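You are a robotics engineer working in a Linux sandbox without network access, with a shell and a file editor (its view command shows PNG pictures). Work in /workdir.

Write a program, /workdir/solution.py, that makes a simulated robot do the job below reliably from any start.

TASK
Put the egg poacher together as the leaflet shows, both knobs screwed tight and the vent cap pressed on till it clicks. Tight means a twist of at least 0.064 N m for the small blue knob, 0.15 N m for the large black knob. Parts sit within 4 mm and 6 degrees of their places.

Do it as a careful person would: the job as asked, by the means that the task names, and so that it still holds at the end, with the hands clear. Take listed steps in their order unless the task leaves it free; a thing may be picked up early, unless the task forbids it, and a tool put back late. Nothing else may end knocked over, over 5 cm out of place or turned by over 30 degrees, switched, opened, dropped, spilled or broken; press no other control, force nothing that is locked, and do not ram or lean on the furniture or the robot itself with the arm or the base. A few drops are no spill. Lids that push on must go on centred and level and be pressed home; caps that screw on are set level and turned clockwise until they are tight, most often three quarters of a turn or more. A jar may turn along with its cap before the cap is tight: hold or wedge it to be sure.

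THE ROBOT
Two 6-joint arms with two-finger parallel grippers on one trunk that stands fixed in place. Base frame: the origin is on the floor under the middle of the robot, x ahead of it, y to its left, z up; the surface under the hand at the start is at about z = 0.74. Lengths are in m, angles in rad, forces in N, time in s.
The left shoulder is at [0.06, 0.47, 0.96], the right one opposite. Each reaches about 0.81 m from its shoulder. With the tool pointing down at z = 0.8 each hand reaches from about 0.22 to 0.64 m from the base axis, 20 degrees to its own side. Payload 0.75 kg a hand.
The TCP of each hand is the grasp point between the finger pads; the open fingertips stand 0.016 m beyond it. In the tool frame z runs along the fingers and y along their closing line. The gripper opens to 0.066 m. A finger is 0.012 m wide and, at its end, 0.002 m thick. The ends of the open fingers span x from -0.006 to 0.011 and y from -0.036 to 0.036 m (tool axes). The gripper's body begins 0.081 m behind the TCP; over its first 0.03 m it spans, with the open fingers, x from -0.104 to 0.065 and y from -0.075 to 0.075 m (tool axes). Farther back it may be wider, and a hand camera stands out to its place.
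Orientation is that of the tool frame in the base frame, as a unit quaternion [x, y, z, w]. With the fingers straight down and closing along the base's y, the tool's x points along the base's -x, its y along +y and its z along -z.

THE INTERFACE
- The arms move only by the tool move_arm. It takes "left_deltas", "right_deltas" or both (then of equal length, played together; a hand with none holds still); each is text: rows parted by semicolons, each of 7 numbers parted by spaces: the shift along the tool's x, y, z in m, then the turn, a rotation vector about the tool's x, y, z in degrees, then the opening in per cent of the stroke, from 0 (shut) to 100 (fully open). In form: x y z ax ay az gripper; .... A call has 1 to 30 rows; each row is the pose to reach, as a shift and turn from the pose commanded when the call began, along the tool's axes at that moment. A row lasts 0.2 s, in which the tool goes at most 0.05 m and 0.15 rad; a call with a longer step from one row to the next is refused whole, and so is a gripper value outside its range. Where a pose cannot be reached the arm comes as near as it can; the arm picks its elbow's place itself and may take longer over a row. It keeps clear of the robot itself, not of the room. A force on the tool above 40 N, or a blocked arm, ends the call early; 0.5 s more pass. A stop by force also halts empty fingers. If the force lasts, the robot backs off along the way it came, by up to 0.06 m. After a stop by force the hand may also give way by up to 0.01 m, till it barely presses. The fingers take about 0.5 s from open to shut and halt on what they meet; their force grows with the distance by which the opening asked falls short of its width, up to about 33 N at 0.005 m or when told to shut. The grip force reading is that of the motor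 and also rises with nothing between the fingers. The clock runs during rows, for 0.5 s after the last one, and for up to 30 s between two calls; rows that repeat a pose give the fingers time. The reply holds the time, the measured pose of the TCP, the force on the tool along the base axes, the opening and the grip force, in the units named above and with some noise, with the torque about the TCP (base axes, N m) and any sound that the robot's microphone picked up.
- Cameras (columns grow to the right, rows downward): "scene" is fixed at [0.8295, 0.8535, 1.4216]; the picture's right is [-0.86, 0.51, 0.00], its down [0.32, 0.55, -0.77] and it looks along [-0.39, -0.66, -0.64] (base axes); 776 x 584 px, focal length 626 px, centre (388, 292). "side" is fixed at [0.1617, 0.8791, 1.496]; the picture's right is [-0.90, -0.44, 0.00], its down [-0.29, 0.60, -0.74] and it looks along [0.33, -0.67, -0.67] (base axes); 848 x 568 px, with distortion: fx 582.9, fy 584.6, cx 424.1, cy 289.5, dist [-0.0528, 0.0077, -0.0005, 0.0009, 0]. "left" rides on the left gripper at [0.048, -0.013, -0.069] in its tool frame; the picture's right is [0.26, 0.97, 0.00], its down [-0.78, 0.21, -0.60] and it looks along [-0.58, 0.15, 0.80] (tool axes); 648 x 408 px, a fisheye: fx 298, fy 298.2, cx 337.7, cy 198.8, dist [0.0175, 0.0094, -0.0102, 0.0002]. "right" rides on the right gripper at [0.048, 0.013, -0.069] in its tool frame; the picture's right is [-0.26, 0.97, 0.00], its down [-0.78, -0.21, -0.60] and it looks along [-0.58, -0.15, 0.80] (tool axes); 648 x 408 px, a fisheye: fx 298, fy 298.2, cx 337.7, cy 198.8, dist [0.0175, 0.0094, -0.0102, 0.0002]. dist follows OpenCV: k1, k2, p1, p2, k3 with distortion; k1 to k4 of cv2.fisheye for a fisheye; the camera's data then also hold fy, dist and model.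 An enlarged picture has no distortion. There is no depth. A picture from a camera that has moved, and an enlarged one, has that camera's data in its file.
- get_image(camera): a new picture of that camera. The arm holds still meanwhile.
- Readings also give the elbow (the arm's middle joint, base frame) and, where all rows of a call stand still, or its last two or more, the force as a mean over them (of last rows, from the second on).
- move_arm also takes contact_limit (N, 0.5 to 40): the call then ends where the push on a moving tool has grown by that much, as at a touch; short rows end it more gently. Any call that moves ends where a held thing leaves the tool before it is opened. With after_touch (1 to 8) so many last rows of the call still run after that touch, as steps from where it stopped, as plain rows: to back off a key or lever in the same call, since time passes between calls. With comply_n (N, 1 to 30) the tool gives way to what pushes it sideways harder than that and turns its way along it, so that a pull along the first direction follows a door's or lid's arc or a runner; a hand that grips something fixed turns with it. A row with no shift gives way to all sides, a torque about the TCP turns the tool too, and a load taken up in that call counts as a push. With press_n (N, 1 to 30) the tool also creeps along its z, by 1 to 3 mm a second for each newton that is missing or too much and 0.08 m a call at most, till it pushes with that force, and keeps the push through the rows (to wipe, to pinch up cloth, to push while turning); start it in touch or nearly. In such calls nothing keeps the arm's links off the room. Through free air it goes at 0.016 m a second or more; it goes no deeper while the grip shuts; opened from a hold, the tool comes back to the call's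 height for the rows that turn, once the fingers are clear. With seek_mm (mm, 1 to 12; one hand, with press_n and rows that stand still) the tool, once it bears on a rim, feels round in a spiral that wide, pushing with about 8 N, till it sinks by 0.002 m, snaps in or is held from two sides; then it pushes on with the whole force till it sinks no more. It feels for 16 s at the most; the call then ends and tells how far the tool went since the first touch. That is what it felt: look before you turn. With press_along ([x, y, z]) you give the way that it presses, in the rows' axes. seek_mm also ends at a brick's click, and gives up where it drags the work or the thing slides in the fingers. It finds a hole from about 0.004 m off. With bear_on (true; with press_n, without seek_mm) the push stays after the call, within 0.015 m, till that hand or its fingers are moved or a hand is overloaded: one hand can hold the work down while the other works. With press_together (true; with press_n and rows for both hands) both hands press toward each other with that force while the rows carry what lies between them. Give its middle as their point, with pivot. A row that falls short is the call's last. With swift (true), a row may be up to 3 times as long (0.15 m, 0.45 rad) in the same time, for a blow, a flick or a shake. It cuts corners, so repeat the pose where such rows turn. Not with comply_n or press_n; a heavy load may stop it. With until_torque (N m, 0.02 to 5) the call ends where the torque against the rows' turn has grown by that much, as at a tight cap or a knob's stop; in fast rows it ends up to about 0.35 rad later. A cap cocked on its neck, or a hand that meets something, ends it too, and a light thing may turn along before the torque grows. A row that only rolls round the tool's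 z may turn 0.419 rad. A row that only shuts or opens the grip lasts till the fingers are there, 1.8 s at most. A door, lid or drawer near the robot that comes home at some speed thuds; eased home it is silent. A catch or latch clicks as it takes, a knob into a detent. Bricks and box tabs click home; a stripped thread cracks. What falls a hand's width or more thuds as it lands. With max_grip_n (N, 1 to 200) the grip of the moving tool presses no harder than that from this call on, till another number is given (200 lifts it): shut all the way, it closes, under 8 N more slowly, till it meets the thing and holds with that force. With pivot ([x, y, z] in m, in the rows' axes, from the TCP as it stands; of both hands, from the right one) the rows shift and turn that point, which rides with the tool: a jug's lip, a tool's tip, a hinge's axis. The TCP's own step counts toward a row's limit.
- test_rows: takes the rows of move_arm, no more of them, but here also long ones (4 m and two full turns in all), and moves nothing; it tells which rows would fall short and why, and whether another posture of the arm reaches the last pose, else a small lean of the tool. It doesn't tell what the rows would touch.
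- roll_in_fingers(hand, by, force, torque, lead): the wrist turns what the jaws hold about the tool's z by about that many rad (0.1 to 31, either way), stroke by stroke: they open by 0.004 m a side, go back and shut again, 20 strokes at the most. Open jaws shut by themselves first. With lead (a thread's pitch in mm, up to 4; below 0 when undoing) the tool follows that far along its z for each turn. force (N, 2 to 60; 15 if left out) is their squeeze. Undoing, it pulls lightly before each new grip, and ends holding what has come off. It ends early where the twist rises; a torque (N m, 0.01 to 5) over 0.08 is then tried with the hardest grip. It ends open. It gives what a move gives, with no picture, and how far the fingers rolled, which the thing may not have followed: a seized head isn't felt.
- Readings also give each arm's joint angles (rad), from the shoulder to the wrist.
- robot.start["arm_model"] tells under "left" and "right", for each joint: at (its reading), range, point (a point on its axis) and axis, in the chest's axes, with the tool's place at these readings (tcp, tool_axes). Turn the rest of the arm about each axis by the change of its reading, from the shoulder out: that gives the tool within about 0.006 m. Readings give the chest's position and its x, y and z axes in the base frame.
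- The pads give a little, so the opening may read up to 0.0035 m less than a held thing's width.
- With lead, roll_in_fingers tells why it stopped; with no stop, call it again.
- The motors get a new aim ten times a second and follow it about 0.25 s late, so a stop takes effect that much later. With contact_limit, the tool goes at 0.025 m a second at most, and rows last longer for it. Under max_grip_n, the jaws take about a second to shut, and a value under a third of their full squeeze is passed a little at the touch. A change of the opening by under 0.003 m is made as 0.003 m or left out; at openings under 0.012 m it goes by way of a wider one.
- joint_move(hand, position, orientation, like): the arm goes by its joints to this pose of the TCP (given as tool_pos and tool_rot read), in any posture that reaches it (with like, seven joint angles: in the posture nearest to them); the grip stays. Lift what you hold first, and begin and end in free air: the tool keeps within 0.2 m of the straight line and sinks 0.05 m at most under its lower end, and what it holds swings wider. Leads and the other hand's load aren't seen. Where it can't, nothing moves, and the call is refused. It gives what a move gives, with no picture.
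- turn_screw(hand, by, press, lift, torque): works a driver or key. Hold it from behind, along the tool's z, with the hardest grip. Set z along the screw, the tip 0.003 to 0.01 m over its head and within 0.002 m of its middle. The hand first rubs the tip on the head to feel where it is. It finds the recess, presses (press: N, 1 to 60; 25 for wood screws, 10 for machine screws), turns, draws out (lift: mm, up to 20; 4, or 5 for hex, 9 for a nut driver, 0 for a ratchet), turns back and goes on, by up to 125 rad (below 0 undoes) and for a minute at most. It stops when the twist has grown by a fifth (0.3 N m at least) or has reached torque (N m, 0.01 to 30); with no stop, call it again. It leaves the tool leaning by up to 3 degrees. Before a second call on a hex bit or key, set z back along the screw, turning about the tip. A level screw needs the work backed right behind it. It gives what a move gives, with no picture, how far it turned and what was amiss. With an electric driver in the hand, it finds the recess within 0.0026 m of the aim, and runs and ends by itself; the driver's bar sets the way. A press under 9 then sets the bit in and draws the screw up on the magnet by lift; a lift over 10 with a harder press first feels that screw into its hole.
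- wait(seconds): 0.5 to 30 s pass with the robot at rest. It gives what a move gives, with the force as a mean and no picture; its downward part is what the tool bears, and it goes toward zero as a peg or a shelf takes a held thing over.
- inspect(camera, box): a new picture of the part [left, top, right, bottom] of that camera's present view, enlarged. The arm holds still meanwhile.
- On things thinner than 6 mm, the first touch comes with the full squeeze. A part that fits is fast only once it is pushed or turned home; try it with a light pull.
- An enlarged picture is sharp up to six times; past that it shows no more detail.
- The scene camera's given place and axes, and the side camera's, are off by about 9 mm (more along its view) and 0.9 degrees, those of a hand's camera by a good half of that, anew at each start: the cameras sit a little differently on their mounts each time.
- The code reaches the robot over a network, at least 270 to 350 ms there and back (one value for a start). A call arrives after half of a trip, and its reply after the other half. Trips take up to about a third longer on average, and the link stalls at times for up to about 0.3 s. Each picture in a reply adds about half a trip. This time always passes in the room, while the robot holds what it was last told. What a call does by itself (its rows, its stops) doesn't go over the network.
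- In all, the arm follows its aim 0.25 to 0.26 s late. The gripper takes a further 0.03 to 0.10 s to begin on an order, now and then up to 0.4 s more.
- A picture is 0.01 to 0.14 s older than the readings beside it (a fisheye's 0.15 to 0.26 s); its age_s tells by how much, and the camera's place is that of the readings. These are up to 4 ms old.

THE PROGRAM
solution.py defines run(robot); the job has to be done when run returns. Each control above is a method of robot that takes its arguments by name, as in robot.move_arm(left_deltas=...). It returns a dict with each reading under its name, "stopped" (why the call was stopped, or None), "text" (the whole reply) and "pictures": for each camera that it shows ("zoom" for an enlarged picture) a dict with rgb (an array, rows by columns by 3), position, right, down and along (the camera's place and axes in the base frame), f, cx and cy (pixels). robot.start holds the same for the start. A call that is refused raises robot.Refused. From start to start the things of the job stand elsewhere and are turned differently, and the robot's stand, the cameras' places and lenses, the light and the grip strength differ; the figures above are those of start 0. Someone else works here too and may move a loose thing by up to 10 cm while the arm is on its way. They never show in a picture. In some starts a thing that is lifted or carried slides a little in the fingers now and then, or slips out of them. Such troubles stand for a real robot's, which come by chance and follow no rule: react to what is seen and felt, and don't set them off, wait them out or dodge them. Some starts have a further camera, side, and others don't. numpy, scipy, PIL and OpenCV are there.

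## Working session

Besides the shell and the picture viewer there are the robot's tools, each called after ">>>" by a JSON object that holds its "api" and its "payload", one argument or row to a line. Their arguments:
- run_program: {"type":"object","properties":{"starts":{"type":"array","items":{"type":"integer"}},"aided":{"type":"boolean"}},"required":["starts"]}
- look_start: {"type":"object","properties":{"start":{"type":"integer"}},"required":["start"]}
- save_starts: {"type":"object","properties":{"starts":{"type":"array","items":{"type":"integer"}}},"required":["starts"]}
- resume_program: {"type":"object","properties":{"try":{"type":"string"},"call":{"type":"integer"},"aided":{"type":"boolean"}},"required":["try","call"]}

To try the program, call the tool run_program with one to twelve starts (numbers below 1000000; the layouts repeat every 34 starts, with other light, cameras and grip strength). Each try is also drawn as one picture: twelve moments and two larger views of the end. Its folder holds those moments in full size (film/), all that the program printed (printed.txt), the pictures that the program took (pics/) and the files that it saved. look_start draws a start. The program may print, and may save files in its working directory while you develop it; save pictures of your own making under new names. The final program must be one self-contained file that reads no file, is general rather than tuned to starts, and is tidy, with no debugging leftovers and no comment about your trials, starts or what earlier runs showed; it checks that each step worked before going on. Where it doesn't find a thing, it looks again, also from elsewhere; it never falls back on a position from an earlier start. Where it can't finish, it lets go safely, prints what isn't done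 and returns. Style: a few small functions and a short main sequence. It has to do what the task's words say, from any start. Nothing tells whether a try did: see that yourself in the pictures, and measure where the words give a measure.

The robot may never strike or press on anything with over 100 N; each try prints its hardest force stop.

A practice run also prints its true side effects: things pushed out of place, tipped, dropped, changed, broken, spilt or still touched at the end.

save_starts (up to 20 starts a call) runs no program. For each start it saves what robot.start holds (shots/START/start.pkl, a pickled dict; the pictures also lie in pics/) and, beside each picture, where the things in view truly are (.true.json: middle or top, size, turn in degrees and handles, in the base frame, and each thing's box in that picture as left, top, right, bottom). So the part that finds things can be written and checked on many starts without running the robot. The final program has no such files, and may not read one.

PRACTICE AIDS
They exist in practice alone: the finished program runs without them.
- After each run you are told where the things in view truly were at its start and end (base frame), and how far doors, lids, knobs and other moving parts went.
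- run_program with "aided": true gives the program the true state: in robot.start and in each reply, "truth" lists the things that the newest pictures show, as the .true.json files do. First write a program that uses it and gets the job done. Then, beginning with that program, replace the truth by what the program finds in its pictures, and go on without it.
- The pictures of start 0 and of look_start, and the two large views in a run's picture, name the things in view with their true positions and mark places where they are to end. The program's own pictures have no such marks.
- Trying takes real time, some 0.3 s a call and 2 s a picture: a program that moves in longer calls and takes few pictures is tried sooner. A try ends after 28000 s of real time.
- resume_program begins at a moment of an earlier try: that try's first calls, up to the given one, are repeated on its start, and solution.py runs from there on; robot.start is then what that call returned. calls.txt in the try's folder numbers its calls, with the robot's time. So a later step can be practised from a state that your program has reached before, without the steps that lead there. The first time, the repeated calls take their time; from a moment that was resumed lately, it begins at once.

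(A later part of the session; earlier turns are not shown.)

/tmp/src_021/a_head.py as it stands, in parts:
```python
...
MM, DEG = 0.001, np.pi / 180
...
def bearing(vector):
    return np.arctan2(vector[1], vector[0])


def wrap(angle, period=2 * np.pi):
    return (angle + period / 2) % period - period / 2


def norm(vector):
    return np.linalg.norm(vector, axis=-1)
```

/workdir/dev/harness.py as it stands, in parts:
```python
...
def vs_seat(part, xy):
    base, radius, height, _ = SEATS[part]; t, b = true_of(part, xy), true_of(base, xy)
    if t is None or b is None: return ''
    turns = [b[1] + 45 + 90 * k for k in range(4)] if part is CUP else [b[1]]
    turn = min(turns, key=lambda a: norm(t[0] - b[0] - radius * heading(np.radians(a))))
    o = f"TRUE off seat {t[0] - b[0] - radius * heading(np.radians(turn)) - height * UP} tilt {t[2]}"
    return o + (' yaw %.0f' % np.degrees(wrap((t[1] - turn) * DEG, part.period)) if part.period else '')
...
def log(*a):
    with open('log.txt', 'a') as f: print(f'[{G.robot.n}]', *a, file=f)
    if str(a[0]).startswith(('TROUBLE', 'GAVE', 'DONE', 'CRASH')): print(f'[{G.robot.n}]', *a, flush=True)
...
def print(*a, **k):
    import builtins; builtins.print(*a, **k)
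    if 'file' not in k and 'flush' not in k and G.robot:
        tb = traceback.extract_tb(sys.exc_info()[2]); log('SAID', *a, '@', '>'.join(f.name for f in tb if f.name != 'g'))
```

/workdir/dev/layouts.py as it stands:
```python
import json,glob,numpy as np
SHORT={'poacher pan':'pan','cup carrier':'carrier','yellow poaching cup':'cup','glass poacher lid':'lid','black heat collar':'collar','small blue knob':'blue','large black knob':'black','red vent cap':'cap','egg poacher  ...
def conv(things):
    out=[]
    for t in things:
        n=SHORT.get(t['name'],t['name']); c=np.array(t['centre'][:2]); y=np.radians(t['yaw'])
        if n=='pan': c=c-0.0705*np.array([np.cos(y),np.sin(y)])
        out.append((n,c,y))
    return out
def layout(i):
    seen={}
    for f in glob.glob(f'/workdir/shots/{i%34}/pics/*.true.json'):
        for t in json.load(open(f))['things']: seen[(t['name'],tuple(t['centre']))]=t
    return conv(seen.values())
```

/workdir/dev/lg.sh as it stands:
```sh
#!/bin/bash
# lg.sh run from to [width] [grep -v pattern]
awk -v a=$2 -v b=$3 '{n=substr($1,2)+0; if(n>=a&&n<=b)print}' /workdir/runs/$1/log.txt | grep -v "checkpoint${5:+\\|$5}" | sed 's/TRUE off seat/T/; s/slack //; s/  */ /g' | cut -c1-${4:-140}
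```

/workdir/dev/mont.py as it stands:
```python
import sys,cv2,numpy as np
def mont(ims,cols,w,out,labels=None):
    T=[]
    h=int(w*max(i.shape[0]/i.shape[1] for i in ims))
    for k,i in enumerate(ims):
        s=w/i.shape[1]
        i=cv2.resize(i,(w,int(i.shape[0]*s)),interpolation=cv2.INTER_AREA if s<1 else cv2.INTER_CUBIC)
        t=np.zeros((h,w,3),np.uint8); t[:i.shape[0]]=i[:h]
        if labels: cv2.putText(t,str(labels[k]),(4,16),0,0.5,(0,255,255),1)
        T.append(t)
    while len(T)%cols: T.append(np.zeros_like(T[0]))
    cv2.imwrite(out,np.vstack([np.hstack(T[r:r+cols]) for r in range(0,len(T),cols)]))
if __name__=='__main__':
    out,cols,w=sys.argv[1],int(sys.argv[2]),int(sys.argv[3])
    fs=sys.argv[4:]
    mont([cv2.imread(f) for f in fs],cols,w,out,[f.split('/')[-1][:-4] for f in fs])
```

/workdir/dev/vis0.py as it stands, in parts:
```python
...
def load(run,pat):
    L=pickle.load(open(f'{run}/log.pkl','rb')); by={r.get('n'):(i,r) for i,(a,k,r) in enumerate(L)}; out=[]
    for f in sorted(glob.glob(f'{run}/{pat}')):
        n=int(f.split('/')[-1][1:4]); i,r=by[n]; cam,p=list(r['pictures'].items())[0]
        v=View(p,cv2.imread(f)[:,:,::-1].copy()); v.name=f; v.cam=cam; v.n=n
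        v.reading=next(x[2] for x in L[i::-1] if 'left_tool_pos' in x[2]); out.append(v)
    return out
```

```bash
cd /workdir; for r in 144 150 154 160 164 165 140 147 161; do echo "== $r"; grep -h "INSTALLED\|FASTENED\|END\|SAID\|PRESSED" runs/021_start$r/log.txt | sed 's/TRUE off seat/T/; s/  */ /g' | cut -c1-420 | grep "cup\|SAID\|END\|FASTENED" ; done
```

```text
== 144
[194] FASTENED carrier [ 0.8 -0.4 -0.2] tilt 0 yaw 0 ; blue [0. 0. 1.2] tilt 0 ; pan [325.2 22.4]
[232] INSTALLED cup T [ 0.6 -1.6 1.2] tilt 0 yaw 0 t 482
[291] INSTALLED cup T [ 0.4 -1.6 1.2] tilt 0 yaw -1 t 576
[326] INSTALLED cup T [ 0.6 -0.4 1.2] tilt 0 yaw 1 t 632
[369] INSTALLED cup T [-0.6 -0.4 1.2] tilt 0 yaw 1 t 706
[556] FASTENED carrier [-0.6 0.1 -0.2] tilt 0 yaw -2 ; lid [ 0.4 -1.9 0. ] tilt 0 yaw 2 ; collar [0. 0. 0.] tilt 0 ; cup [ 0.4 -1.6 0.2] tilt 0 yaw 1 ; cup [-0.6 0.6 0.2] tilt 0 yaw -19 ; cup [ 1.6 -0.6 0.2] tilt 0 yaw 4 ; cup [-0.4 0.6 0.2] tilt 0 yaw 0 ; black [0. 0. 0.5] tilt 0 ; blue [0. 0. 1.2] tilt 0 ; pan [324.6 24.9]
[607] SAID The egg poacher is put together. @ 
[611] END t 710 carrier [-0.6 0.1 -0.2] tilt 0 yaw -2 ; lid [0.4 0.1 0. ] tilt 0 yaw 2 ; collar [ 0. -1. 0.] tilt 0 ; cup [ 0.4 -1.6 0.2] tilt 0 yaw 1 ; cup [-0.6 0.6 0.2] tilt 0 yaw -19 ; cup [ 1.6 -0.6 0.2] tilt 0 yaw 4 ; cup [-0.4 0.6 0.2] tilt 0 yaw 0 ; black [0. 0. 0.5] tilt 0 ; blue [0. 0. 1.2] tilt 0 ; cap [-0.2 -0.2 -1. ] tilt 0 ; pan [324.6 24.9]
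== 150
[206] FASTENED carrier [ 0.8 -0.4 -0.2] tilt 0 yaw -3 ; blue [0. 0. 1.2] tilt 0 ; pan [314.2 26.4]
[236] INSTALLED cup T [-0.3 -0.1 1.2] tilt 0 yaw 0 t 509
[270] INSTALLED cup T [-0.1 -0.7 1.2] tilt 0 yaw 0 t 567
[305] INSTALLED cup T [ 0.3 -0.9 1.2] tilt 0 yaw 0 t 632
[344] INSTALLED cup T [ 1.1 -0.3 1.2] tilt 0 yaw 0 t 697
[536] FASTENED lid [ 0.4 -0.4 0. ] tilt 0 yaw 3 ; cup [0.2 0.6 0.2] tilt 0 yaw 6 ; collar [1. 0. 0.] tilt 0 ; carrier [-0.6 -0.4 -0.2] tilt 0 yaw -4 ; cup [ 1.4 -0.8 0.2] tilt 0 yaw 4 ; black [0. 0. 0.5] tilt 0 ; cup [ 1.6 -0.2 0.2] tilt 0 yaw -7 ; blue [0. 0. 1.2] tilt 0 ; cup [-0.2 -1.6 0.2] tilt 0 yaw -8 ; pan [313.6 31.4]
[562] SAID Trying again, as it was dropped on purpose. @ persist>install>set_in>offer
[660] SAID The egg poacher is put together. @ 
[664] END t 1369 lid [ 1.4 -0.4 0. ] tilt 0 yaw 1 ; cup [-0.8 0.6 0.2] tilt 0 yaw 5 ; collar [0. 1. 0.] tilt 0 ; carrier [-0.6 0.6 -0.2] tilt 0 yaw -4 ; cup [-0.6 -1.8 0.2] tilt 0 yaw 4 ; black [0. 0. 0.5] tilt 0 ; cup [ 0.6 -0.2 0.2] tilt 0 yaw -7 ; blue [0. 0. 1.2] tilt 0 ; cup [-0.2 -1.6 0.2] tilt 0 yaw -8 ; cap [ 0. 0.5 -1. ] tilt 0 ; pan [314.6 31.4]
== 154
[190] FASTENED carrier [-0.3 0.8 -0.2] tilt 0 yaw -1 ; blue [0. 0. 1.2] tilt 0 ; pan [312.3 37.2]
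[224] INSTALLED cup T [-0.5 -1.1 1.2] tilt 0 yaw 0 t 489
[256] INSTALLED cup T [-0.1 1.5 1.2] tilt 0 yaw 1 t 543
[292] INSTALLED cup T [ 0.1 -0.5 0.2] tilt 0 yaw 2 t 601
[326] INSTALLED cup T [0.5 2.1 1.2] tilt 0 yaw 0 t 658
[511] FASTENED lid [-1.1 -1.8 0. ] tilt 0 yaw 0 ; cup [ 0.6 -0.8 0.2] tilt 0 yaw 0 ; collar [0. 0. 0.] tilt 0 ; cup [-1.6 -1.2 0.2] tilt 0 yaw -12 ; carrier [ 0.9 0.2 -0.2] tilt 0 yaw 0 ; cup [-0.2 0.6 0.2] tilt 0 yaw -7 ; black [0. 0. 0.5] tilt 0 ; cup [ 1.2 -0.6 0.2] tilt 0 yaw 3 ; blue [0. 0. 1.2] tilt 0 ; pan [310.1 33.8]
[560] SAID The egg poacher is put together. @ 
[564] END t 662 lid [ 0.9 -0.8 0. ] tilt 0 yaw -1 ; cup [ 0.6 -0.8 0.2] tilt 0 yaw 0 ; collar [0. 1. 0.] tilt 0 ; cup [-0.6 -1.2 0.2] tilt 0 yaw -12 ; carrier [ 0.9 0.2 -0.2] tilt 0 yaw 0 ; cup [-0.2 0.6 0.2] tilt 0 yaw -7 ; black [0. 0. 0.5] tilt 0 ; cup [ 1.2 -0.6 0.2] tilt 0 yaw 3 ; blue [0. 0. 1.2] tilt 0 ; cap [ 0.7 0.5 -1. ] tilt 0 ; pan [310.1 33.8]
== 160
[180] FASTENED blue [0. 0. 1.2] tilt 0 ; carrier [-0.3 -0.2 -0.2] tilt 0 yaw 0 ; pan [313.3 43.2]
[214] INSTALLED cup T [ 0.5 -0.1 1.2] tilt 0 yaw 2 t 464
[253] INSTALLED cup T [-0.1 1.5 1.2] tilt 0 yaw 0 t 532
[315] SAID Trying again, as the left arm was stopped: stopped in row 4 (left hand): the held thing left the tool; the commanded pose is now the measured one. @ persist>install>set_in>offer>offer>settle>trim>follow
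[392] INSTALLED cup T [-0.2 -0.6 1.2] tilt 0 yaw 1 t 772
[427] INSTALLED cup T [-0.4 0.8 1.2] tilt 0 yaw 1 t 831
[445] SAID Trying again, as the lid is not in the hand. @ persist>install>set_in>offer>offer>measure_load>measure_load>check_grip
[679] FASTENED collar [0. 0. 0.] tilt 0 ; black [0. 0. 0.5] tilt 0 ; blue [0. 0. 1.2] tilt 0 ; cup [0.5 1.1 0.2] tilt 0 yaw 1 ; carrier [ 0.1 -0.2 -0.2] tilt 0 yaw 0 ; lid [ 1.1 -1.2 0. ] tilt 0 yaw 3 ; cup [1.1 0.5 0.2] tilt 0 yaw 2 ; cup [-0.1 0.5 0.2] tilt 0 yaw 0 ; cup [-0.5 -1.1 0.2] tilt 0 yaw 1 ; pan [310.9 43.2]
[730] SAID The egg poacher is put together. @ 
[734] END t 993 collar [ 0. -1. 0.] tilt 0 ; black [0. 0. 0.5] tilt 0 ; blue [0. 0. 1.2] tilt 0 ; cup [0.5 1.1 0.2] tilt 0 yaw 1 ; carrier [ 0.1 -0.2 -0.2] tilt 0 yaw 0 ; lid [2.1 0.8 0. ] tilt 0 yaw 1 ; cup [1.1 0.5 0.2] tilt 0 yaw 2 ; cup [-0.1 0.5 0.2] tilt 0 yaw 0 ; cup [-0.5 -1.1 0.2] tilt 0 yaw 2 ; cap [ 0. 0.1 -1. ] tilt 0 ; pan [310.9 43.2]
== 164
[194] FASTENED carrier [-1.3 0.8 -0.2] tilt 0 yaw 2 ; blue [0. 0. 1.2] tilt 0 ; pan [321.3 31.2]
[231] INSTALLED cup T [-0.2 1.2 1.2] tilt 0 yaw -5 t 512
[266] INSTALLED cup T [-0.2 -1.2 1.2] tilt 0 yaw 1 t 573
[306] INSTALLED cup T [0.2 0.2 1.2] tilt 0 yaw 1 t 643
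[340] INSTALLED cup T [ 0.2 -0.2 1.2] tilt 0 yaw 0 t 702
[527] FASTENED collar [ 0. -1. 0.] tilt 0 ; cup [1.1 0.5 0.2] tilt 0 yaw 6 ; carrier [ 0.2 0.9 -0.2] tilt 0 yaw 6 ; cup [-0.5 0.1 0.2] tilt 0 yaw -7 ; lid [0.2 0.9 0. ] tilt 0 yaw 4 ; black [0. 0. 0.5] tilt 0 ; cup [ 1.5 -0.1 0.2] tilt 0 yaw 17 ; blue [0. 0. 1.2] tilt 0 ; cup [ 0.9 -0.5 0.2] tilt 0 yaw 2 ; pan [320.8 16.1]
[576] SAID The egg poacher is put together. @ 
[580] END t 707 collar [-1. 0. 0.] tilt 0 ; cup [1.1 0.5 0.2] tilt 0 yaw 6 ; carrier [ 0.2 0.9 -0.2] tilt 0 yaw 6 ; cup [-0.5 0.1 0.2] tilt 0 yaw -7 ; lid [ 1.2 -0.1 0. ] tilt 0 yaw 4 ; black [0. 0. 0.5] tilt 0 ; cup [ 1.5 -0.1 0.2] tilt 0 yaw 17 ; blue [0. 0. 1.2] tilt 0 ; cup [ 0.9 -0.5 0.2] tilt 0 yaw 2 ; cap [-0.2 -0.2 -1. ] tilt 0 ; pan [320.8 16.1]
== 165
[206] FASTENED carrier [-0.2 -0.4 -0.2] tilt 0 yaw 1 ; blue [0. 0. 1.2] tilt 0 ; pan [317.2 18.4]
[244] INSTALLED cup T [-0.5 0.7 1.2] tilt 0 yaw 1 t 512
[300] INSTALLED cup T [-1.3 -0.5 1.2] tilt 0 yaw 0 t 600
[334] INSTALLED cup T [-0.7 -0.5 1.2] tilt 0 yaw 1 t 655
[395] INSTALLED cup T [-0.5 1.3 1.2] tilt 0 yaw 3 t 755
[585] FASTENED lid [1.2 1.9 0. ] tilt 0 yaw 1 ; cup [ 0.4 -0.6 0.2] tilt 0 yaw -1 ; carrier [ 1.2 0.9 -0.2] tilt 0 yaw 0 ; blue [0. 0. 1.2] tilt 0 ; cup [-0.6 0.6 0.2] tilt 0 yaw 1 ; cup [0.6 0.6 0.2] tilt 0 yaw 2 ; cup [0.6 0.4 0.2] tilt 0 yaw 3 ; black [0. 0. 0.5] tilt 0 ; collar [0. 0. 0.] tilt 0 ; pan [309.8 7.1]
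[630] SAID The egg poacher is put together. @ 
[634] END t 760 lid [1.8 1. 0. ] tilt 0 yaw 1 ; cup [ 1.3 -0.3 0.2] tilt 0 yaw -2 ; carrier [ 0.8 1. -0.2] tilt 0 yaw 0 ; blue [0. 0. 1.2] tilt 0 ; cup [-0.3 -0.3 0.2] tilt 0 yaw 1 ; cup [0.7 0.3 0.2] tilt 0 yaw 2 ; cup [0.3 0.3 0.2] tilt 0 yaw 3 ; black [0. 0. 0.5] tilt 0 ; collar [0. 0. 0.] tilt 0 ; cap [ 0.7 0.5 -1. ] tilt 0 ; pan [311.2 8. ]
== 140
[111] SAID Trying again, as it was dropped on purpose. @ persist>install>set_in>offer
[290] FASTENED carrier [ 0.7 1.8 -0.2] tilt 0 yaw 0 ; blue [0. 0. 1.2] tilt 0 ; pan [328.3 24.2]
[314] SAID Trying again, as it was dropped on purpose. @ persist>install>set_in>offer
[392] INSTALLED cup T [ 0.7 -1.3 0.2] tilt 0 yaw -1 t 763
[425] INSTALLED cup T [ 0.3 -0.3 0.2] tilt 0 yaw 0 t 818
[437] SAID Trying again, as the cup is not in the hand. @ persist>install>fetch>pick>close_on>check_grip
[474] SAID Trying again, as the carrier doesn't show. @ persist>install>set_in>offer>offer
[517] SAID Trying again, as the carrier doesn't show. @ persist>install>set_in>offer>offer
[575] INSTALLED cup T [-0.3 0.3 0.2] tilt 0 yaw 1 t 1111
[607] INSTALLED cup T [1.3 0.3 0.2] tilt 0 yaw 3 t 1164
[636] SAID Trying again, as it was dropped on purpose. @ persist>install>set_in>offer
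[881] FASTENED cup [ 0.3 -1.3 0.2] tilt 0 yaw 0 ; lid [ 2.2 -0.1 0. ] tilt 0 yaw -1 ; cup [1.3 0.3 0.2] tilt 0 yaw 3 ; collar [-1. 0. 0.] tilt 0 ; cup [-1.3 -0.3 0.2] tilt 0 yaw 1 ; cup [-0.3 1.3 0.2] tilt 0 yaw 2 ; carrier [ 0.2 0.9 -0.2] tilt 0 yaw 1 ; blue [0. 0. 1.2] tilt 0 ; black [0. 0. 0.5] tilt 0 ; pan [327.8 4.1]
[881] SAID Trying again, as no grip reaches the vent cap. @ persist>install>fetch>set_aside>pick
[889] SAID Trying again, as no grip reaches the vent cap. @ persist>recover>set_aside>pick
[896] SAID Trying again, as no grip reaches the vent cap. @ persist>recover>set_aside>pick
[903] SAID Trying again, as no grip reaches the vent cap. @ persist>recover>set_aside>pick
[910] SAID Trying again, as no grip reaches the vent cap. @ persist>recover>set_aside>pick
[917] SAID Trying again, as no grip reaches the vent cap. @ persist>recover>set_aside>pick
[924] SAID Trying again, as no grip reaches the vent cap. @ persist>recover>set_aside>pick
[931] SAID Trying again, as no grip reaches the vent cap. @ persist>recover>set_aside>pick
[931] SAID Not done, as the vent cap could not be handled. Not fitted: vent cap. @ run>assemble>persist
[933] END t 1837 cup [ 0.3 -1.3 0.2] tilt 0 yaw 0 ; lid [ 2.2 -0.1 0. ] tilt 0 yaw -1 ; cup [1.3 0.3 0.2] tilt 0 yaw 3 ; collar [-1. 0. 0.] tilt 0 ; cup [-1.3 -0.3 0.2] tilt 0 yaw 1 ; cup [-0.3 1.3 0.2] tilt 0 yaw 2 ; carrier [ 0.2 0.9 -0.2] tilt 0 yaw 1 ; blue [0. 0. 1.2] tilt 0 ; black [0. 0. 0.5] tilt 0 ; pan [327.8 4.1]
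== 147
[182] FASTENED carrier [-0.2 -0.4 -0.2] tilt 0 yaw 1 ; blue [0. 0. 1.2] tilt 0 ; pan [316.2 35.4]
[217] INSTALLED cup T [ 0.5 -1.3 1.2] tilt 0 yaw -1 t 475
[276] INSTALLED cup T [ 0.4 -1.6 1.2] tilt 0 yaw 1 t 586
[336] INSTALLED cup T [0.6 0.6 1.2] tilt 0 yaw -1 t 698
[340] SAID Trying again, as the cup is not as it was. @ persist>install>fetch>pick>must_see
[347] SAID Trying again, as no grip reaches the cup. @ persist>install>fetch>set_aside>pick
[354] SAID Trying again, as no grip reaches the cup. @ persist>install>fetch>set_aside>pick
[361] SAID Trying again, as no grip reaches the cup. @ persist>install>fetch>set_aside>pick
[368] SAID Trying again, as no grip reaches the cup. @ persist>install>fetch>set_aside>pick
[375] SAID Trying again, as no grip reaches the cup. @ persist>install>fetch>set_aside>pick
[382] SAID Trying again, as no grip reaches the cup. @ persist>install>fetch>set_aside>pick
[389] SAID Trying again, as no grip reaches the cup. @ persist>install>fetch>set_aside>pick
[389] SAID Not done, as the cup could not be handled. Not fitted: collar, lid, cup, black knob, vent cap. @ run>assemble>persist
[391] END t 811 carrier [-0.2 -1.4 -0.2] tilt 0 yaw 0 ; cup [ 0.4 -1.6 1.2] tilt 0 yaw 1 ; cup [ 0.6 -0.6 1.2] tilt 0 yaw -1 ; blue [0. 0. 1.2] tilt 0 ; cup [0.6 0.6 1.2] tilt 0 yaw -1 ; pan [317.2 33.4]
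== 161
[76] SAID Trying again, as the pan is not as it was. @ persist>bring_pan>drag_pan>must_see
[240] FASTENED carrier [ 0. 0.2 -0.2] tilt 0 yaw -1 ; blue [0. 0. 1.2] tilt 0 ; pan [321. 24.8]
[275] INSTALLED cup T [ 1.7 -0.5 1.2] tilt 0 yaw -1 t 563
[307] INSTALLED cup T [-0.3 0.2 0.2] tilt 0 yaw 0 t 618
[370] INSTALLED cup T [0.5 0.3 0.2] tilt 0 yaw -1 t 724
[403] INSTALLED cup T [ 0.8 -0.3 0.2] tilt 0 yaw 3 t 779
[521] SAID Trying again, as the black knob is not in the hand. @ persist>fasten>screw_tight>turn_knob>close_on>check_grip
[531] SAID Trying again, as the black knob is not in the hand. @ persist>fasten>screw_tight>turn_knob>close_on>check_grip
[540] SAID Trying again, as the black knob is not in the hand. @ persist>fasten>screw_tight>turn_knob>close_on>check_grip
[549] SAID Trying again, as the black knob is not in the hand. @ persist>fasten>screw_tight>turn_knob>close_on>check_grip
[559] SAID Trying again, as the black knob is not in the hand. @ persist>fasten>screw_tight>turn_knob>close_on>check_grip
[570] SAID Trying again, as the black knob is not in the hand. @ persist>fasten>screw_tight>turn_knob>close_on>check_grip
[580] SAID Trying again, as the black knob is not in the hand. @ persist>fasten>screw_tight>turn_knob>close_on>check_grip
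[589] SAID Trying again, as the black knob is not in the hand. @ persist>fasten>screw_tight>turn_knob>close_on>check_grip
[589] SAID Not done, as the black knob could not be handled. Not fitted: vent cap. @ run>assemble>persist
[593] END t 783 collar [0. 0. 0.] tilt 0 ; cup [0.9 0.4 0.2] tilt 0 yaw 0 ; cup [ 0.4 -0.9 0.2] tilt 0 yaw -4 ; carrier [-1. 0.2 -0.2] tilt 0 yaw 0 ; lid [-1. -0.8 0. ] tilt 0 yaw -9 ; blue [0. 0. 1.2] tilt 0 ; cup [-0.4 -0.1 0.2] tilt 0 yaw 2 ; black [-117. 147. -106.5] tilt 90 ; cup [ 0.1 -0.4 0.2] tilt 0 yaw 0 ; pan [318. 27.8]
```

```bash
cd /workdir; cat dev/rec.py | head -50; cat > /tmp/cy.py <<'E'
import sys; sys.path.insert(0,'/workdir/dev')
from tv import *
from layouts import SHORT as LONG
run=sys.argv[1]; a=int(sys.argv[2]); b=int(sys.argv[3])
L=pickle.load(open(f'/workdir/runs/{run}/log.pkl','rb'))
last=None
for name,k,rep in L:
    n=rep.get('n',0) if isinstance(rep,dict) else 0
    if not(a<=n<=b) or not rep.get('truth'): continue
    T={}
    for t in rep['truth']: T.setdefault(LONG.get(t['name']),[]).append(t)
    if 'pan' not in T or 'carrier' not in T: continue
    pc=conv(T['pan'])[0]; py=T['pan'][0]['yaw']; cy=T['carrier'][0]['yaw']
    cups=[]
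    for t in T.get('cup',[]):
        c=conv([t])[0][1]; ang=np.degrees(bearing(c-pc[1]))
        if norm(c-pc[1])>0.1: continue
        slot=int(((ang-py)%360)//90); turn=cy+45+90*round((ang-cy-45)/90)
        cups.append((slot,round(np.degrees(wrap((t['yaw']-turn)*DEG))),t['tilt'],round(t['centre'][2]*1000-740-24.5-22.5,1)))
    lid=T.get('lid',[None])[0]
    s=f"pan {py} car {round(np.degrees(wrap((cy-py)*DEG,np.pi/2)))} cups {[c[1] for c in sorted(cups)]} t{[c[2] for c in sorted(cups)]} z{[c[3] for c in sorted(cups)]}"+(f" lid {round(np.degrees(wrap((lid['yaw']-py)*DEG)))} t{lid['tilt']} z{lid['centre'][2]*1000-740-31-56:.0f} xy{(conv([lid])[0][1]-pc[1])*1000}" if lid else '')
    if s!=last: print(n,name,s)
    last=s
E
export OMP_NUM_THREADS=1; python3 /tmp/cy.py 021_start144 369 560 | cut -c1-170
```

```text
"""Recording wrapper for practice runs."""
import pickle, time, numpy as np
class Rec:
    def __init__(s, robot):
        s._r=robot; s.start=robot.start; s.Refused=robot.Refused; s.log=[('start',{},s._strip(robot.start))]; s.n=0
    def _strip(s,r):
        r=dict(r)
        if r.get('pictures'): r['pictures']={k:{a:b for a,b in v.items() if a!='rgb'} for k,v in r['pictures'].items()}
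        return r
    def __getattr__(s,name):
        f=getattr(s._r,name)
        def g(**kw):
            t=time.time(); r=f(**kw); s.n+=1
            rr=s._strip(r); rr['real']=time.time()-t; rr['n']=s.n
            s.log.append((name,kw,rr)); return r
        return g
    def note(s,**kw): s.log.append(('note',kw,{}))
    def save(s): pickle.dump(s.log,open('log.pkl','wb'))
369 get_image pan -33.0 car 1 cups [0, 0, 2, 1] t[0, 0, 0, 0] z[1.0, 1.0, 1.0, 1.0] lid -97 t0 z-56 xy[ 194.1 -294.4]
386 move_arm pan -33.0 car 1 cups [0, 0, 2, 1] t[0, 0, 0, 0] z[1.0, 1.0, 1.0, 1.0] lid -97 t0 z-56 xy[ 194.1 -293.4]
387 move_arm pan -33.0 car 1 cups [0, 0, 2, 1] t[0, 0, 0, 0] z[1.0, 1.0, 1.0, 1.0] lid -97 t0 z-40 xy[ 193.1 -294.4]
389 move_arm pan -33.0 car 1 cups [0, 0, 2, 1] t[0, 0, 0, 0] z[1.0, 1.0, 1.0, 1.0] lid 0 t0 z33 xy[-1.9  1.6]
390 get_image pan -33.0 car 1 cups [0, 0, 2, 1] t[0, 0, 0, 0] z[1.0, 1.0, 1.0, 1.0] lid 0 t0 z32 xy[-1.9  2.6]
391 move_arm pan -33.0 car 1 cups [0, 0, 2, 1] t[0, 0, 0, 0] z[1.0, 1.0, 1.0, 1.0] lid 0 t0 z15 xy[ 0.1 -0.4]
392 move_arm pan -33.0 car 1 cups [0, 0, 2, 1] t[0, 0, 0, 0] z[1.0, 1.0, 1.0, 1.0] lid 0 t0 z13 xy[-1.9 -0.4]
393 move_arm pan -33.0 car 1 cups [0, 0, 2, 1] t[0, 0, 0, 0] z[1.0, 1.0, 1.0, 1.0] lid 0 t1 z16 xy[-0.9  2.6]
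394 move_arm pan -33.0 car 1 cups [0, 0, 2, 1] t[0, 0, 0, 0] z[0.0, 1.0, 1.0, 0.0] lid 0 t0 z13 xy[-2.9 -1.4]
396 move_arm pan -33.0 car 1 cups [0, 0, 2, 1] t[0, 0, 0, 0] z[0.0, 1.0, 1.0, 0.0] lid 0 t1 z13 xy[1.1 2.6]
397 move_arm pan -33.0 car 1 cups [0, 0, 2, 1] t[0, 0, 0, 0] z[0.0, 1.0, 1.0, 0.0] lid 0 t0 z10 xy[-1.9 -0.4]
398 move_arm pan -33.0 car 1 cups [0, 0, 2, 1] t[0, 0, 0, 0] z[0.0, 1.0, 1.0, 0.0] lid 0 t1 z11 xy[-1.9  0.6]
399 move_arm pan -33.0 car 1 cups [0, 0, 2, 1] t[0, 0, 0, 0] z[0.0, 1.0, 1.0, 0.0] lid 0 t1 z9 xy[-0.9  1.6]
400 move_arm pan -33.0 car 1 cups [0, 0, 2, 1] t[0, 0, 0, 0] z[0.0, 1.0, 1.0, 0.0] lid 0 t0 z3 xy[-0.9 -0.4]
401 move_arm pan -33.0 car 1 cups [0, 0, 2, 1] t[0, 0, 0, 0] z[0.0, 0.0, 0.0, 0.0] lid 0 t0 z1 xy[-0.9  0.6]
402 move_arm pan -33.0 car 1 cups [-1, 0, 2, 1] t[0, 0, 0, 0] z[0.0, 0.0, 0.0, 0.0] lid 0 t0 z0 xy[-0.9  0.6]
403 move_arm pan -27.0 car -2 cups [-17, 2, 2, 1] t[0, 0, 0, 0] z[0.0, 0.0, 0.0, 0.0] lid -34 t2 z3 xy[ 0.8 -2. ]
406 move_arm pan -26.0 car -2 cups [-19, 1, 1, 0] t[0, 0, 0, 0] z[0.0, 0.0, 0.0, 0.0] lid -36 t0 z0 xy[ 0.4 -0.9]
407 move_arm pan -26.0 car -2 cups [-19, 2, 0, 0] t[0, 0, 0, 0] z[0.0, 0.0, 0.0, 0.0] lid -36 t0 z0 xy[ 1.4 -0.9]
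408 move_arm pan -26.0 car -2 cups [-19, 2, 0, 0] t[0, 0, 0, 0] z[0.0, 0.0, 0.0, 0.0] lid -36 t0 z0 xy[2.4 0.1]
438 move_arm pan -26.0 car -2 cups [-19, 2, 0, 0] t[0, 0, 0, 0] z[0.0, 0.0, 0.0, 0.0] lid -36 t0 z0 xy[2.4 1.1]
469 move_arm pan -26.0 car -2 cups [-19, 2, 0, 0] t[0, 0, 0, 0] z[0.0, 0.0, 0.0, 0.0] lid -36 t0 z0 xy[1.4 1.1]
471 move_arm pan -26.0 car -2 cups [-19, 2, 0, 0] t[0, 0, 0, 0] z[0.0, 0.0, 0.0, 0.0] lid -37 t0 z0 xy[1.4 1.1]
472 move_arm pan -26.0 car -2 cups [-19, 2, 0, 0] t[0, 0, 0, 0] z[0.0, 0.0, 0.0, 0.0] lid -37 t0 z0 xy[1.4 0.1]
474 move_arm pan -26.0 car -2 cups [-19, 1, 0, 0] t[0, 0, 0, 0] z[0.0, 0.0, 0.0, 0.0] lid -37 t0 z0 xy[ 0.4 -1.9]
485 move_arm pan -26.0 car -2 cups [-19, 1, 0, 0] t[0, 0, 0, 0] z[0.0, 0.0, 0.0, 0.0] lid -37 t0 z0 xy[-0.6 -1.9]
486 move_arm pan -26.0 car -2 cups [-19, 1, 0, 0] t[0, 0, 0, 0] z[0.0, 0.0, 0.0, 0.0] lid -37 t0 z0 xy[ 0.4 -1.9]
487 move_arm pan -26.0 car -2 cups [-19, 1, 0, 0] t[0, 0, 0, 0] z[0.0, 0.0, 0.0, 0.0] lid -37 t0 z0 xy[ 0.4 -0.9]
495 move_arm pan -26.0 car -2 cups [-19, 1, 0, 0] t[0, 0, 0, 0] z[0.0, 0.0, 0.0, 0.0] lid -37 t0 z0 xy[-0.6 -1.9]
498 move_arm pan -26.0 car -2 cups [-19, 1, 0, 0] t[0, 0, 0, 0] z[0.0, 0.0, 0.0, 0.0] lid -36 t0 z0 xy[ 0.4 -0.9]
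501 move_arm pan -26.0 car -2 cups [-19, 1, 0, 0] t[0, 0, 0, 0] z[0.0, 0.0, 0.0, 0.0] lid -36 t0 z0 xy[0.4 0.1]
502 move_arm pan -26.0 car -2 cups [-19, 1, 0, 0] t[0, 0, 0, 0] z[0.0, 0.0, 0.0, 0.0] lid -36 t0 z0 xy[ 0.4 -0.9]
513 move_arm pan -26.0 car -2 cups [-19, 1, 0, 0] t[0, 0, 0, 0] z[0.0, 0.0, 0.0, 0.0] lid -36 t0 z0 xy[-0.6 -1.9]
521 move_arm pan -26.0 car -2 cups [-19, 1, 0, 0] t[0, 0, 0, 0] z[0.0, 0.0, 0.0, 0.0] lid -31 t0 z0 xy[-0.6 -1.9]
522 move_arm pan -26.0 car -2 cups [-19, 1, 0, 0] t[0, 0, 0, 0] z[0.0, 0.0, 0.0, 0.0] lid -31 t0 z0 xy[ 0.4 -0.9]
526 move_arm pan -26.0 car -2 cups [-19, 1, 0, 0] t[0, 0, 0, 0] z[0.0, 0.0, 0.0, 0.0] lid -31 t0 z0 xy[0.4 0.1]
527 move_arm pan -26.0 car -2 cups [-19, 1, 0, 0] t[0, 0, 0, 0] z[0.0, 0.0, 0.0, 0.0] lid -31 t0 z0 xy[ 0.4 -0.9]
528 move_arm pan -26.0 car -2 cups [-19, 1, 0, 0] t[0, 0, 0, 0] z[0.0, 0.0, 0.0, 0.0] lid -29 t0 z0 xy[0.4 0.1]
540 move_arm pan -26.0 car -2 cups [-19, 1, 0, 0] t[0, 0, 0, 0] z[0.0, 0.0, 0.0, 0.0] lid -30 t0 z0 xy[ 0.4 -0.9]
541 move_arm pan -26.0 car -2 cups [-19, 1, 0, 0] t[0, 0, 0, 0] z[0.0, 0.0, 0.0, 0.0] lid -30 t0 z3 xy[0.4 0.1]
542 move_arm pan -26.0 car -2 cups [-19, 1, 4, 0] t[0, 0, 0, 0] z[0.0, 0.0, 1.0, 0.0] lid 1 t1 z6 xy[1.4 2.1]
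543 move_arm pan -26.0 car -2 cups [-19, 1, 4, 0] t[0, 0, 0, 0] z[0.0, 0.0, 0.0, 0.0] lid 1 t0 z0 xy[1.4 1.1]
544 move_arm pan -26.0 car -2 cups [-19, 1, 4, 0] t[0, 0, 0, 0] z[0.0, 0.0, 0.0, 0.0] lid 1 t0 z0 xy[1.4 0.1]
547 move_arm pan -26.0 car -2 cups [-19, 1, 4, 0] t[0, 0, 0, 0] z[0.0, 0.0, 0.0, 0.0] lid 1 t0 z0 xy[ 0.4 -0.9]
548 move_arm pan -26.0 car -2 cups [-19, 1, 4, 0] t[0, 0, 0, 0] z[0.0, 0.0, 0.0, 0.0] lid 1 t0 z0 xy[ 0.4 -1.9]
549 move_arm pan -26.0 car -2 cups [-19, 1, 4, 0] t[0, 0, 0, 0] z[0.0, 0.0, 0.0, 0.0] lid 2 t0 z0 xy[ 0.4 -1.9]
```

```bash
cd /workdir; bash dev/lg.sh 021_start144 380 560 150 " sight\| load\|  bear"
```

```text
[388] PICKED right lid lean 1
[398] OFFERED lid believed [-0.1 0.6 10. ] T [-1.9 0.6 11. ] tilt 1 yaw 0
[401] descended bel [0.2 0.4 0. ] T [-0.9 0.6 1. ] tilt 0 yaw 0 F [1. 2. 2.] op 13.3
[403] stir 0.004 bel [ 2.2 -1.3 2.1] T [ 0.8 -2. 3. ] tilt 2 yaw -34 F [ 3. 4. 11.] op 13.3
[406] stir 0.006 bel [ 0.4 -1.3 -0.5] T [ 0.4 -0.9 0. ] tilt 0 yaw -36 F [-4. -4. 1.] op 13.3
[407] ! stopped in row 1 (right hand): the force on the tool passed its limit at 40 N (the readings are from after the stop); the commanded pose is no
[407] DOWN bel [ 2.6 -2.2 -0.5] T [ 1.4 -0.9 0. ] tilt 0 yaw -36 F [ 4. 10. 6.] op 13.3
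[409] released bel [ 3. -2.2 -0.4] T [2.4 0.1 0. ] tilt 0 yaw -36 F [-2. -3. -0.] op 39.1
[412] INSTALLED lid T [2.4 0.1 0. ] tilt 0 yaw -36 t 786
[423] PICKED right collar lean 0
[434] OFFERED collar believed [-0.4 0.9 17.1] T [-2. 2. 17.] tilt 1
[439] descended bel [0.9 0.4 0.2] T [-1. 0. 0.] tilt 0 F [-3. -8. 3.] op 47.1
[439] DOWN bel [0.9 0.4 0.2] T [-1. 0. 0.] tilt 0 F [-3. -8. 3.] op 47.1
[441] released bel [0.8 0.3 0.4] T [-1. 0. 0.] tilt 0 F [-3. -5. -1.] op 66.1
[444] INSTALLED collar T [-1. 0. 0.] tilt 0 t 841
[455] PICKED right black knob lean 1
[467] OFFERED black knob believed [-0.9 -1.3 10.9] T [-3. -2. 12.5] tilt 1
[469] descended bel [ 0.9 -0.2 6.6] T [0. 0. 6.5] tilt 0 F [ -6. -12. 2.] op 34.2
[471] stir 0.0035 bel [ 1. -0.6 6.4] T [0. 0. 6.5] tilt 0 F [-1. -2. 7.] op 34.2
[474] turned 326 {'until_torque': 0.1} free q6 163 lag 10 Tz 0.08 Fz 15 op 34.2 knob -45 base -63 pan -26 z 5.5 hand [-1.7 1.6 30.7]
[476] CAUGHT [ 0.5 -0.3] bel [-0.8 -3. 4.4] T [0. 0. 5.5] tilt 0 F [1. 1. 8.] op 34.2
[478] released bel [ 0.4 -2.1 4.1] T [0. 0. 5.5] tilt 0 F [0. 0. 0.] op 60.0
[479] INSTALLED black knob T [0. 0. 5.5] tilt 0 t 912
[485] turned 270 {'until_torque': 0.07} free q6 163 lag 8 Tz 0.07 Fz 14 op 34.2 knob 45 base -63 pan -26 z 4.5 hand [-1.2 1.4 24.1]
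[491] turned 271 {'until_torque': 0.07} free q6 163 lag 7 Tz 0.03 Fz 14 op 34.2 knob 135 base -63 pan -26 z 4.5 hand [-1.9 1.6 25.9]
[497] turned 271 {'until_torque': 0.07} free q6 163 lag 7 Tz 0.06 Fz 13 op 34.2 knob -136 base -63 pan -26 z 3.5 hand [-1. 2.1 26.6]
[503] turned 271 {'until_torque': 0.07} free q6 163 lag 7 Tz 0.05 Fz 13 op 34.2 knob -46 base -62 pan -26 z 2.5 hand [-1.4 2.1 26.9]
[509] turned 270 {'until_torque': 0.07} free q6 163 lag 8 Tz 0.03 Fz 16 op 34.2 knob 44 base -62 pan -26 z 1.5 hand [-1.9 1.2 27.8]
[515] turned 271 {'until_torque': 0.07} free q6 163 lag 6 Tz 0.02 Fz 14 op 34.2 knob 134 base -62 pan -26 z 1.5 hand [-1.8 1.4 28.4]
[521] ! stopped in row 25 (right hand): the torque grew by the amount asked; the commanded pose is now the measured one
[521] turned 271 {'until_torque': 0.07} STOP q6 106 lag 0 Tz -0.05 Fz -0 op 34.6 knob -83 base -57 pan -26 z 0.5 hand [-1.2 2.4 30. ]
[528] ! stopped in row 3 (right hand): the torque grew by the amount asked; the commanded pose is now the measured one
[528] turned 69 {'until_torque': 0.32} STOP q6 -74 lag 0 Tz -0.05 Fz -0 op 34.2 knob -83 base -55 pan -26 z 0.5 hand [-1.1 1.4 29.2]
[531] TIGHT q6 -74 lag 15 Tz -0.04 Fz -3 op 60.4 knob -83 base -55 pan -26 z 0.5 hand [-1.2 1.5 80.1]
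[535] SKEW believed -30.8 true -29 pan err [-3. -0.2 0. ] yaw 1 votes 0.98 3.00
[542] turned -31 {} free q6 76 lag 4 Tz -0.01 Fz -5 op 34.2 knob -53 base -25 pan -26 z -0.5 hand [-2.1 2.2 31.6]
[549] ! stopped in row 3 (right hand): the torque grew by the amount asked; the commanded pose is now the measured one
[549] turned 69 {'until_torque': 0.32} STOP q6 -103 lag 0 Tz -0.14 Fz 1 op 34.2 knob -53 base -24 pan -26 z 0.5 hand [-2.9 2.3 30.7]
[556] SKEW believed -0.5 true 2 pan err [-3.4 -1.8 0. ] yaw 1 votes 0.88 3.29
[556] FASTENED carrier [-0.6 0.1 -0.2] tilt 0 yaw -2 ; lid [ 0.4 -1.9 0. ] tilt 0 yaw 2 ; collar [0. 0. 0.] tilt 0 ; cup [ 0.4 -1.6 0.2] tilt 0 yaw 1 
```

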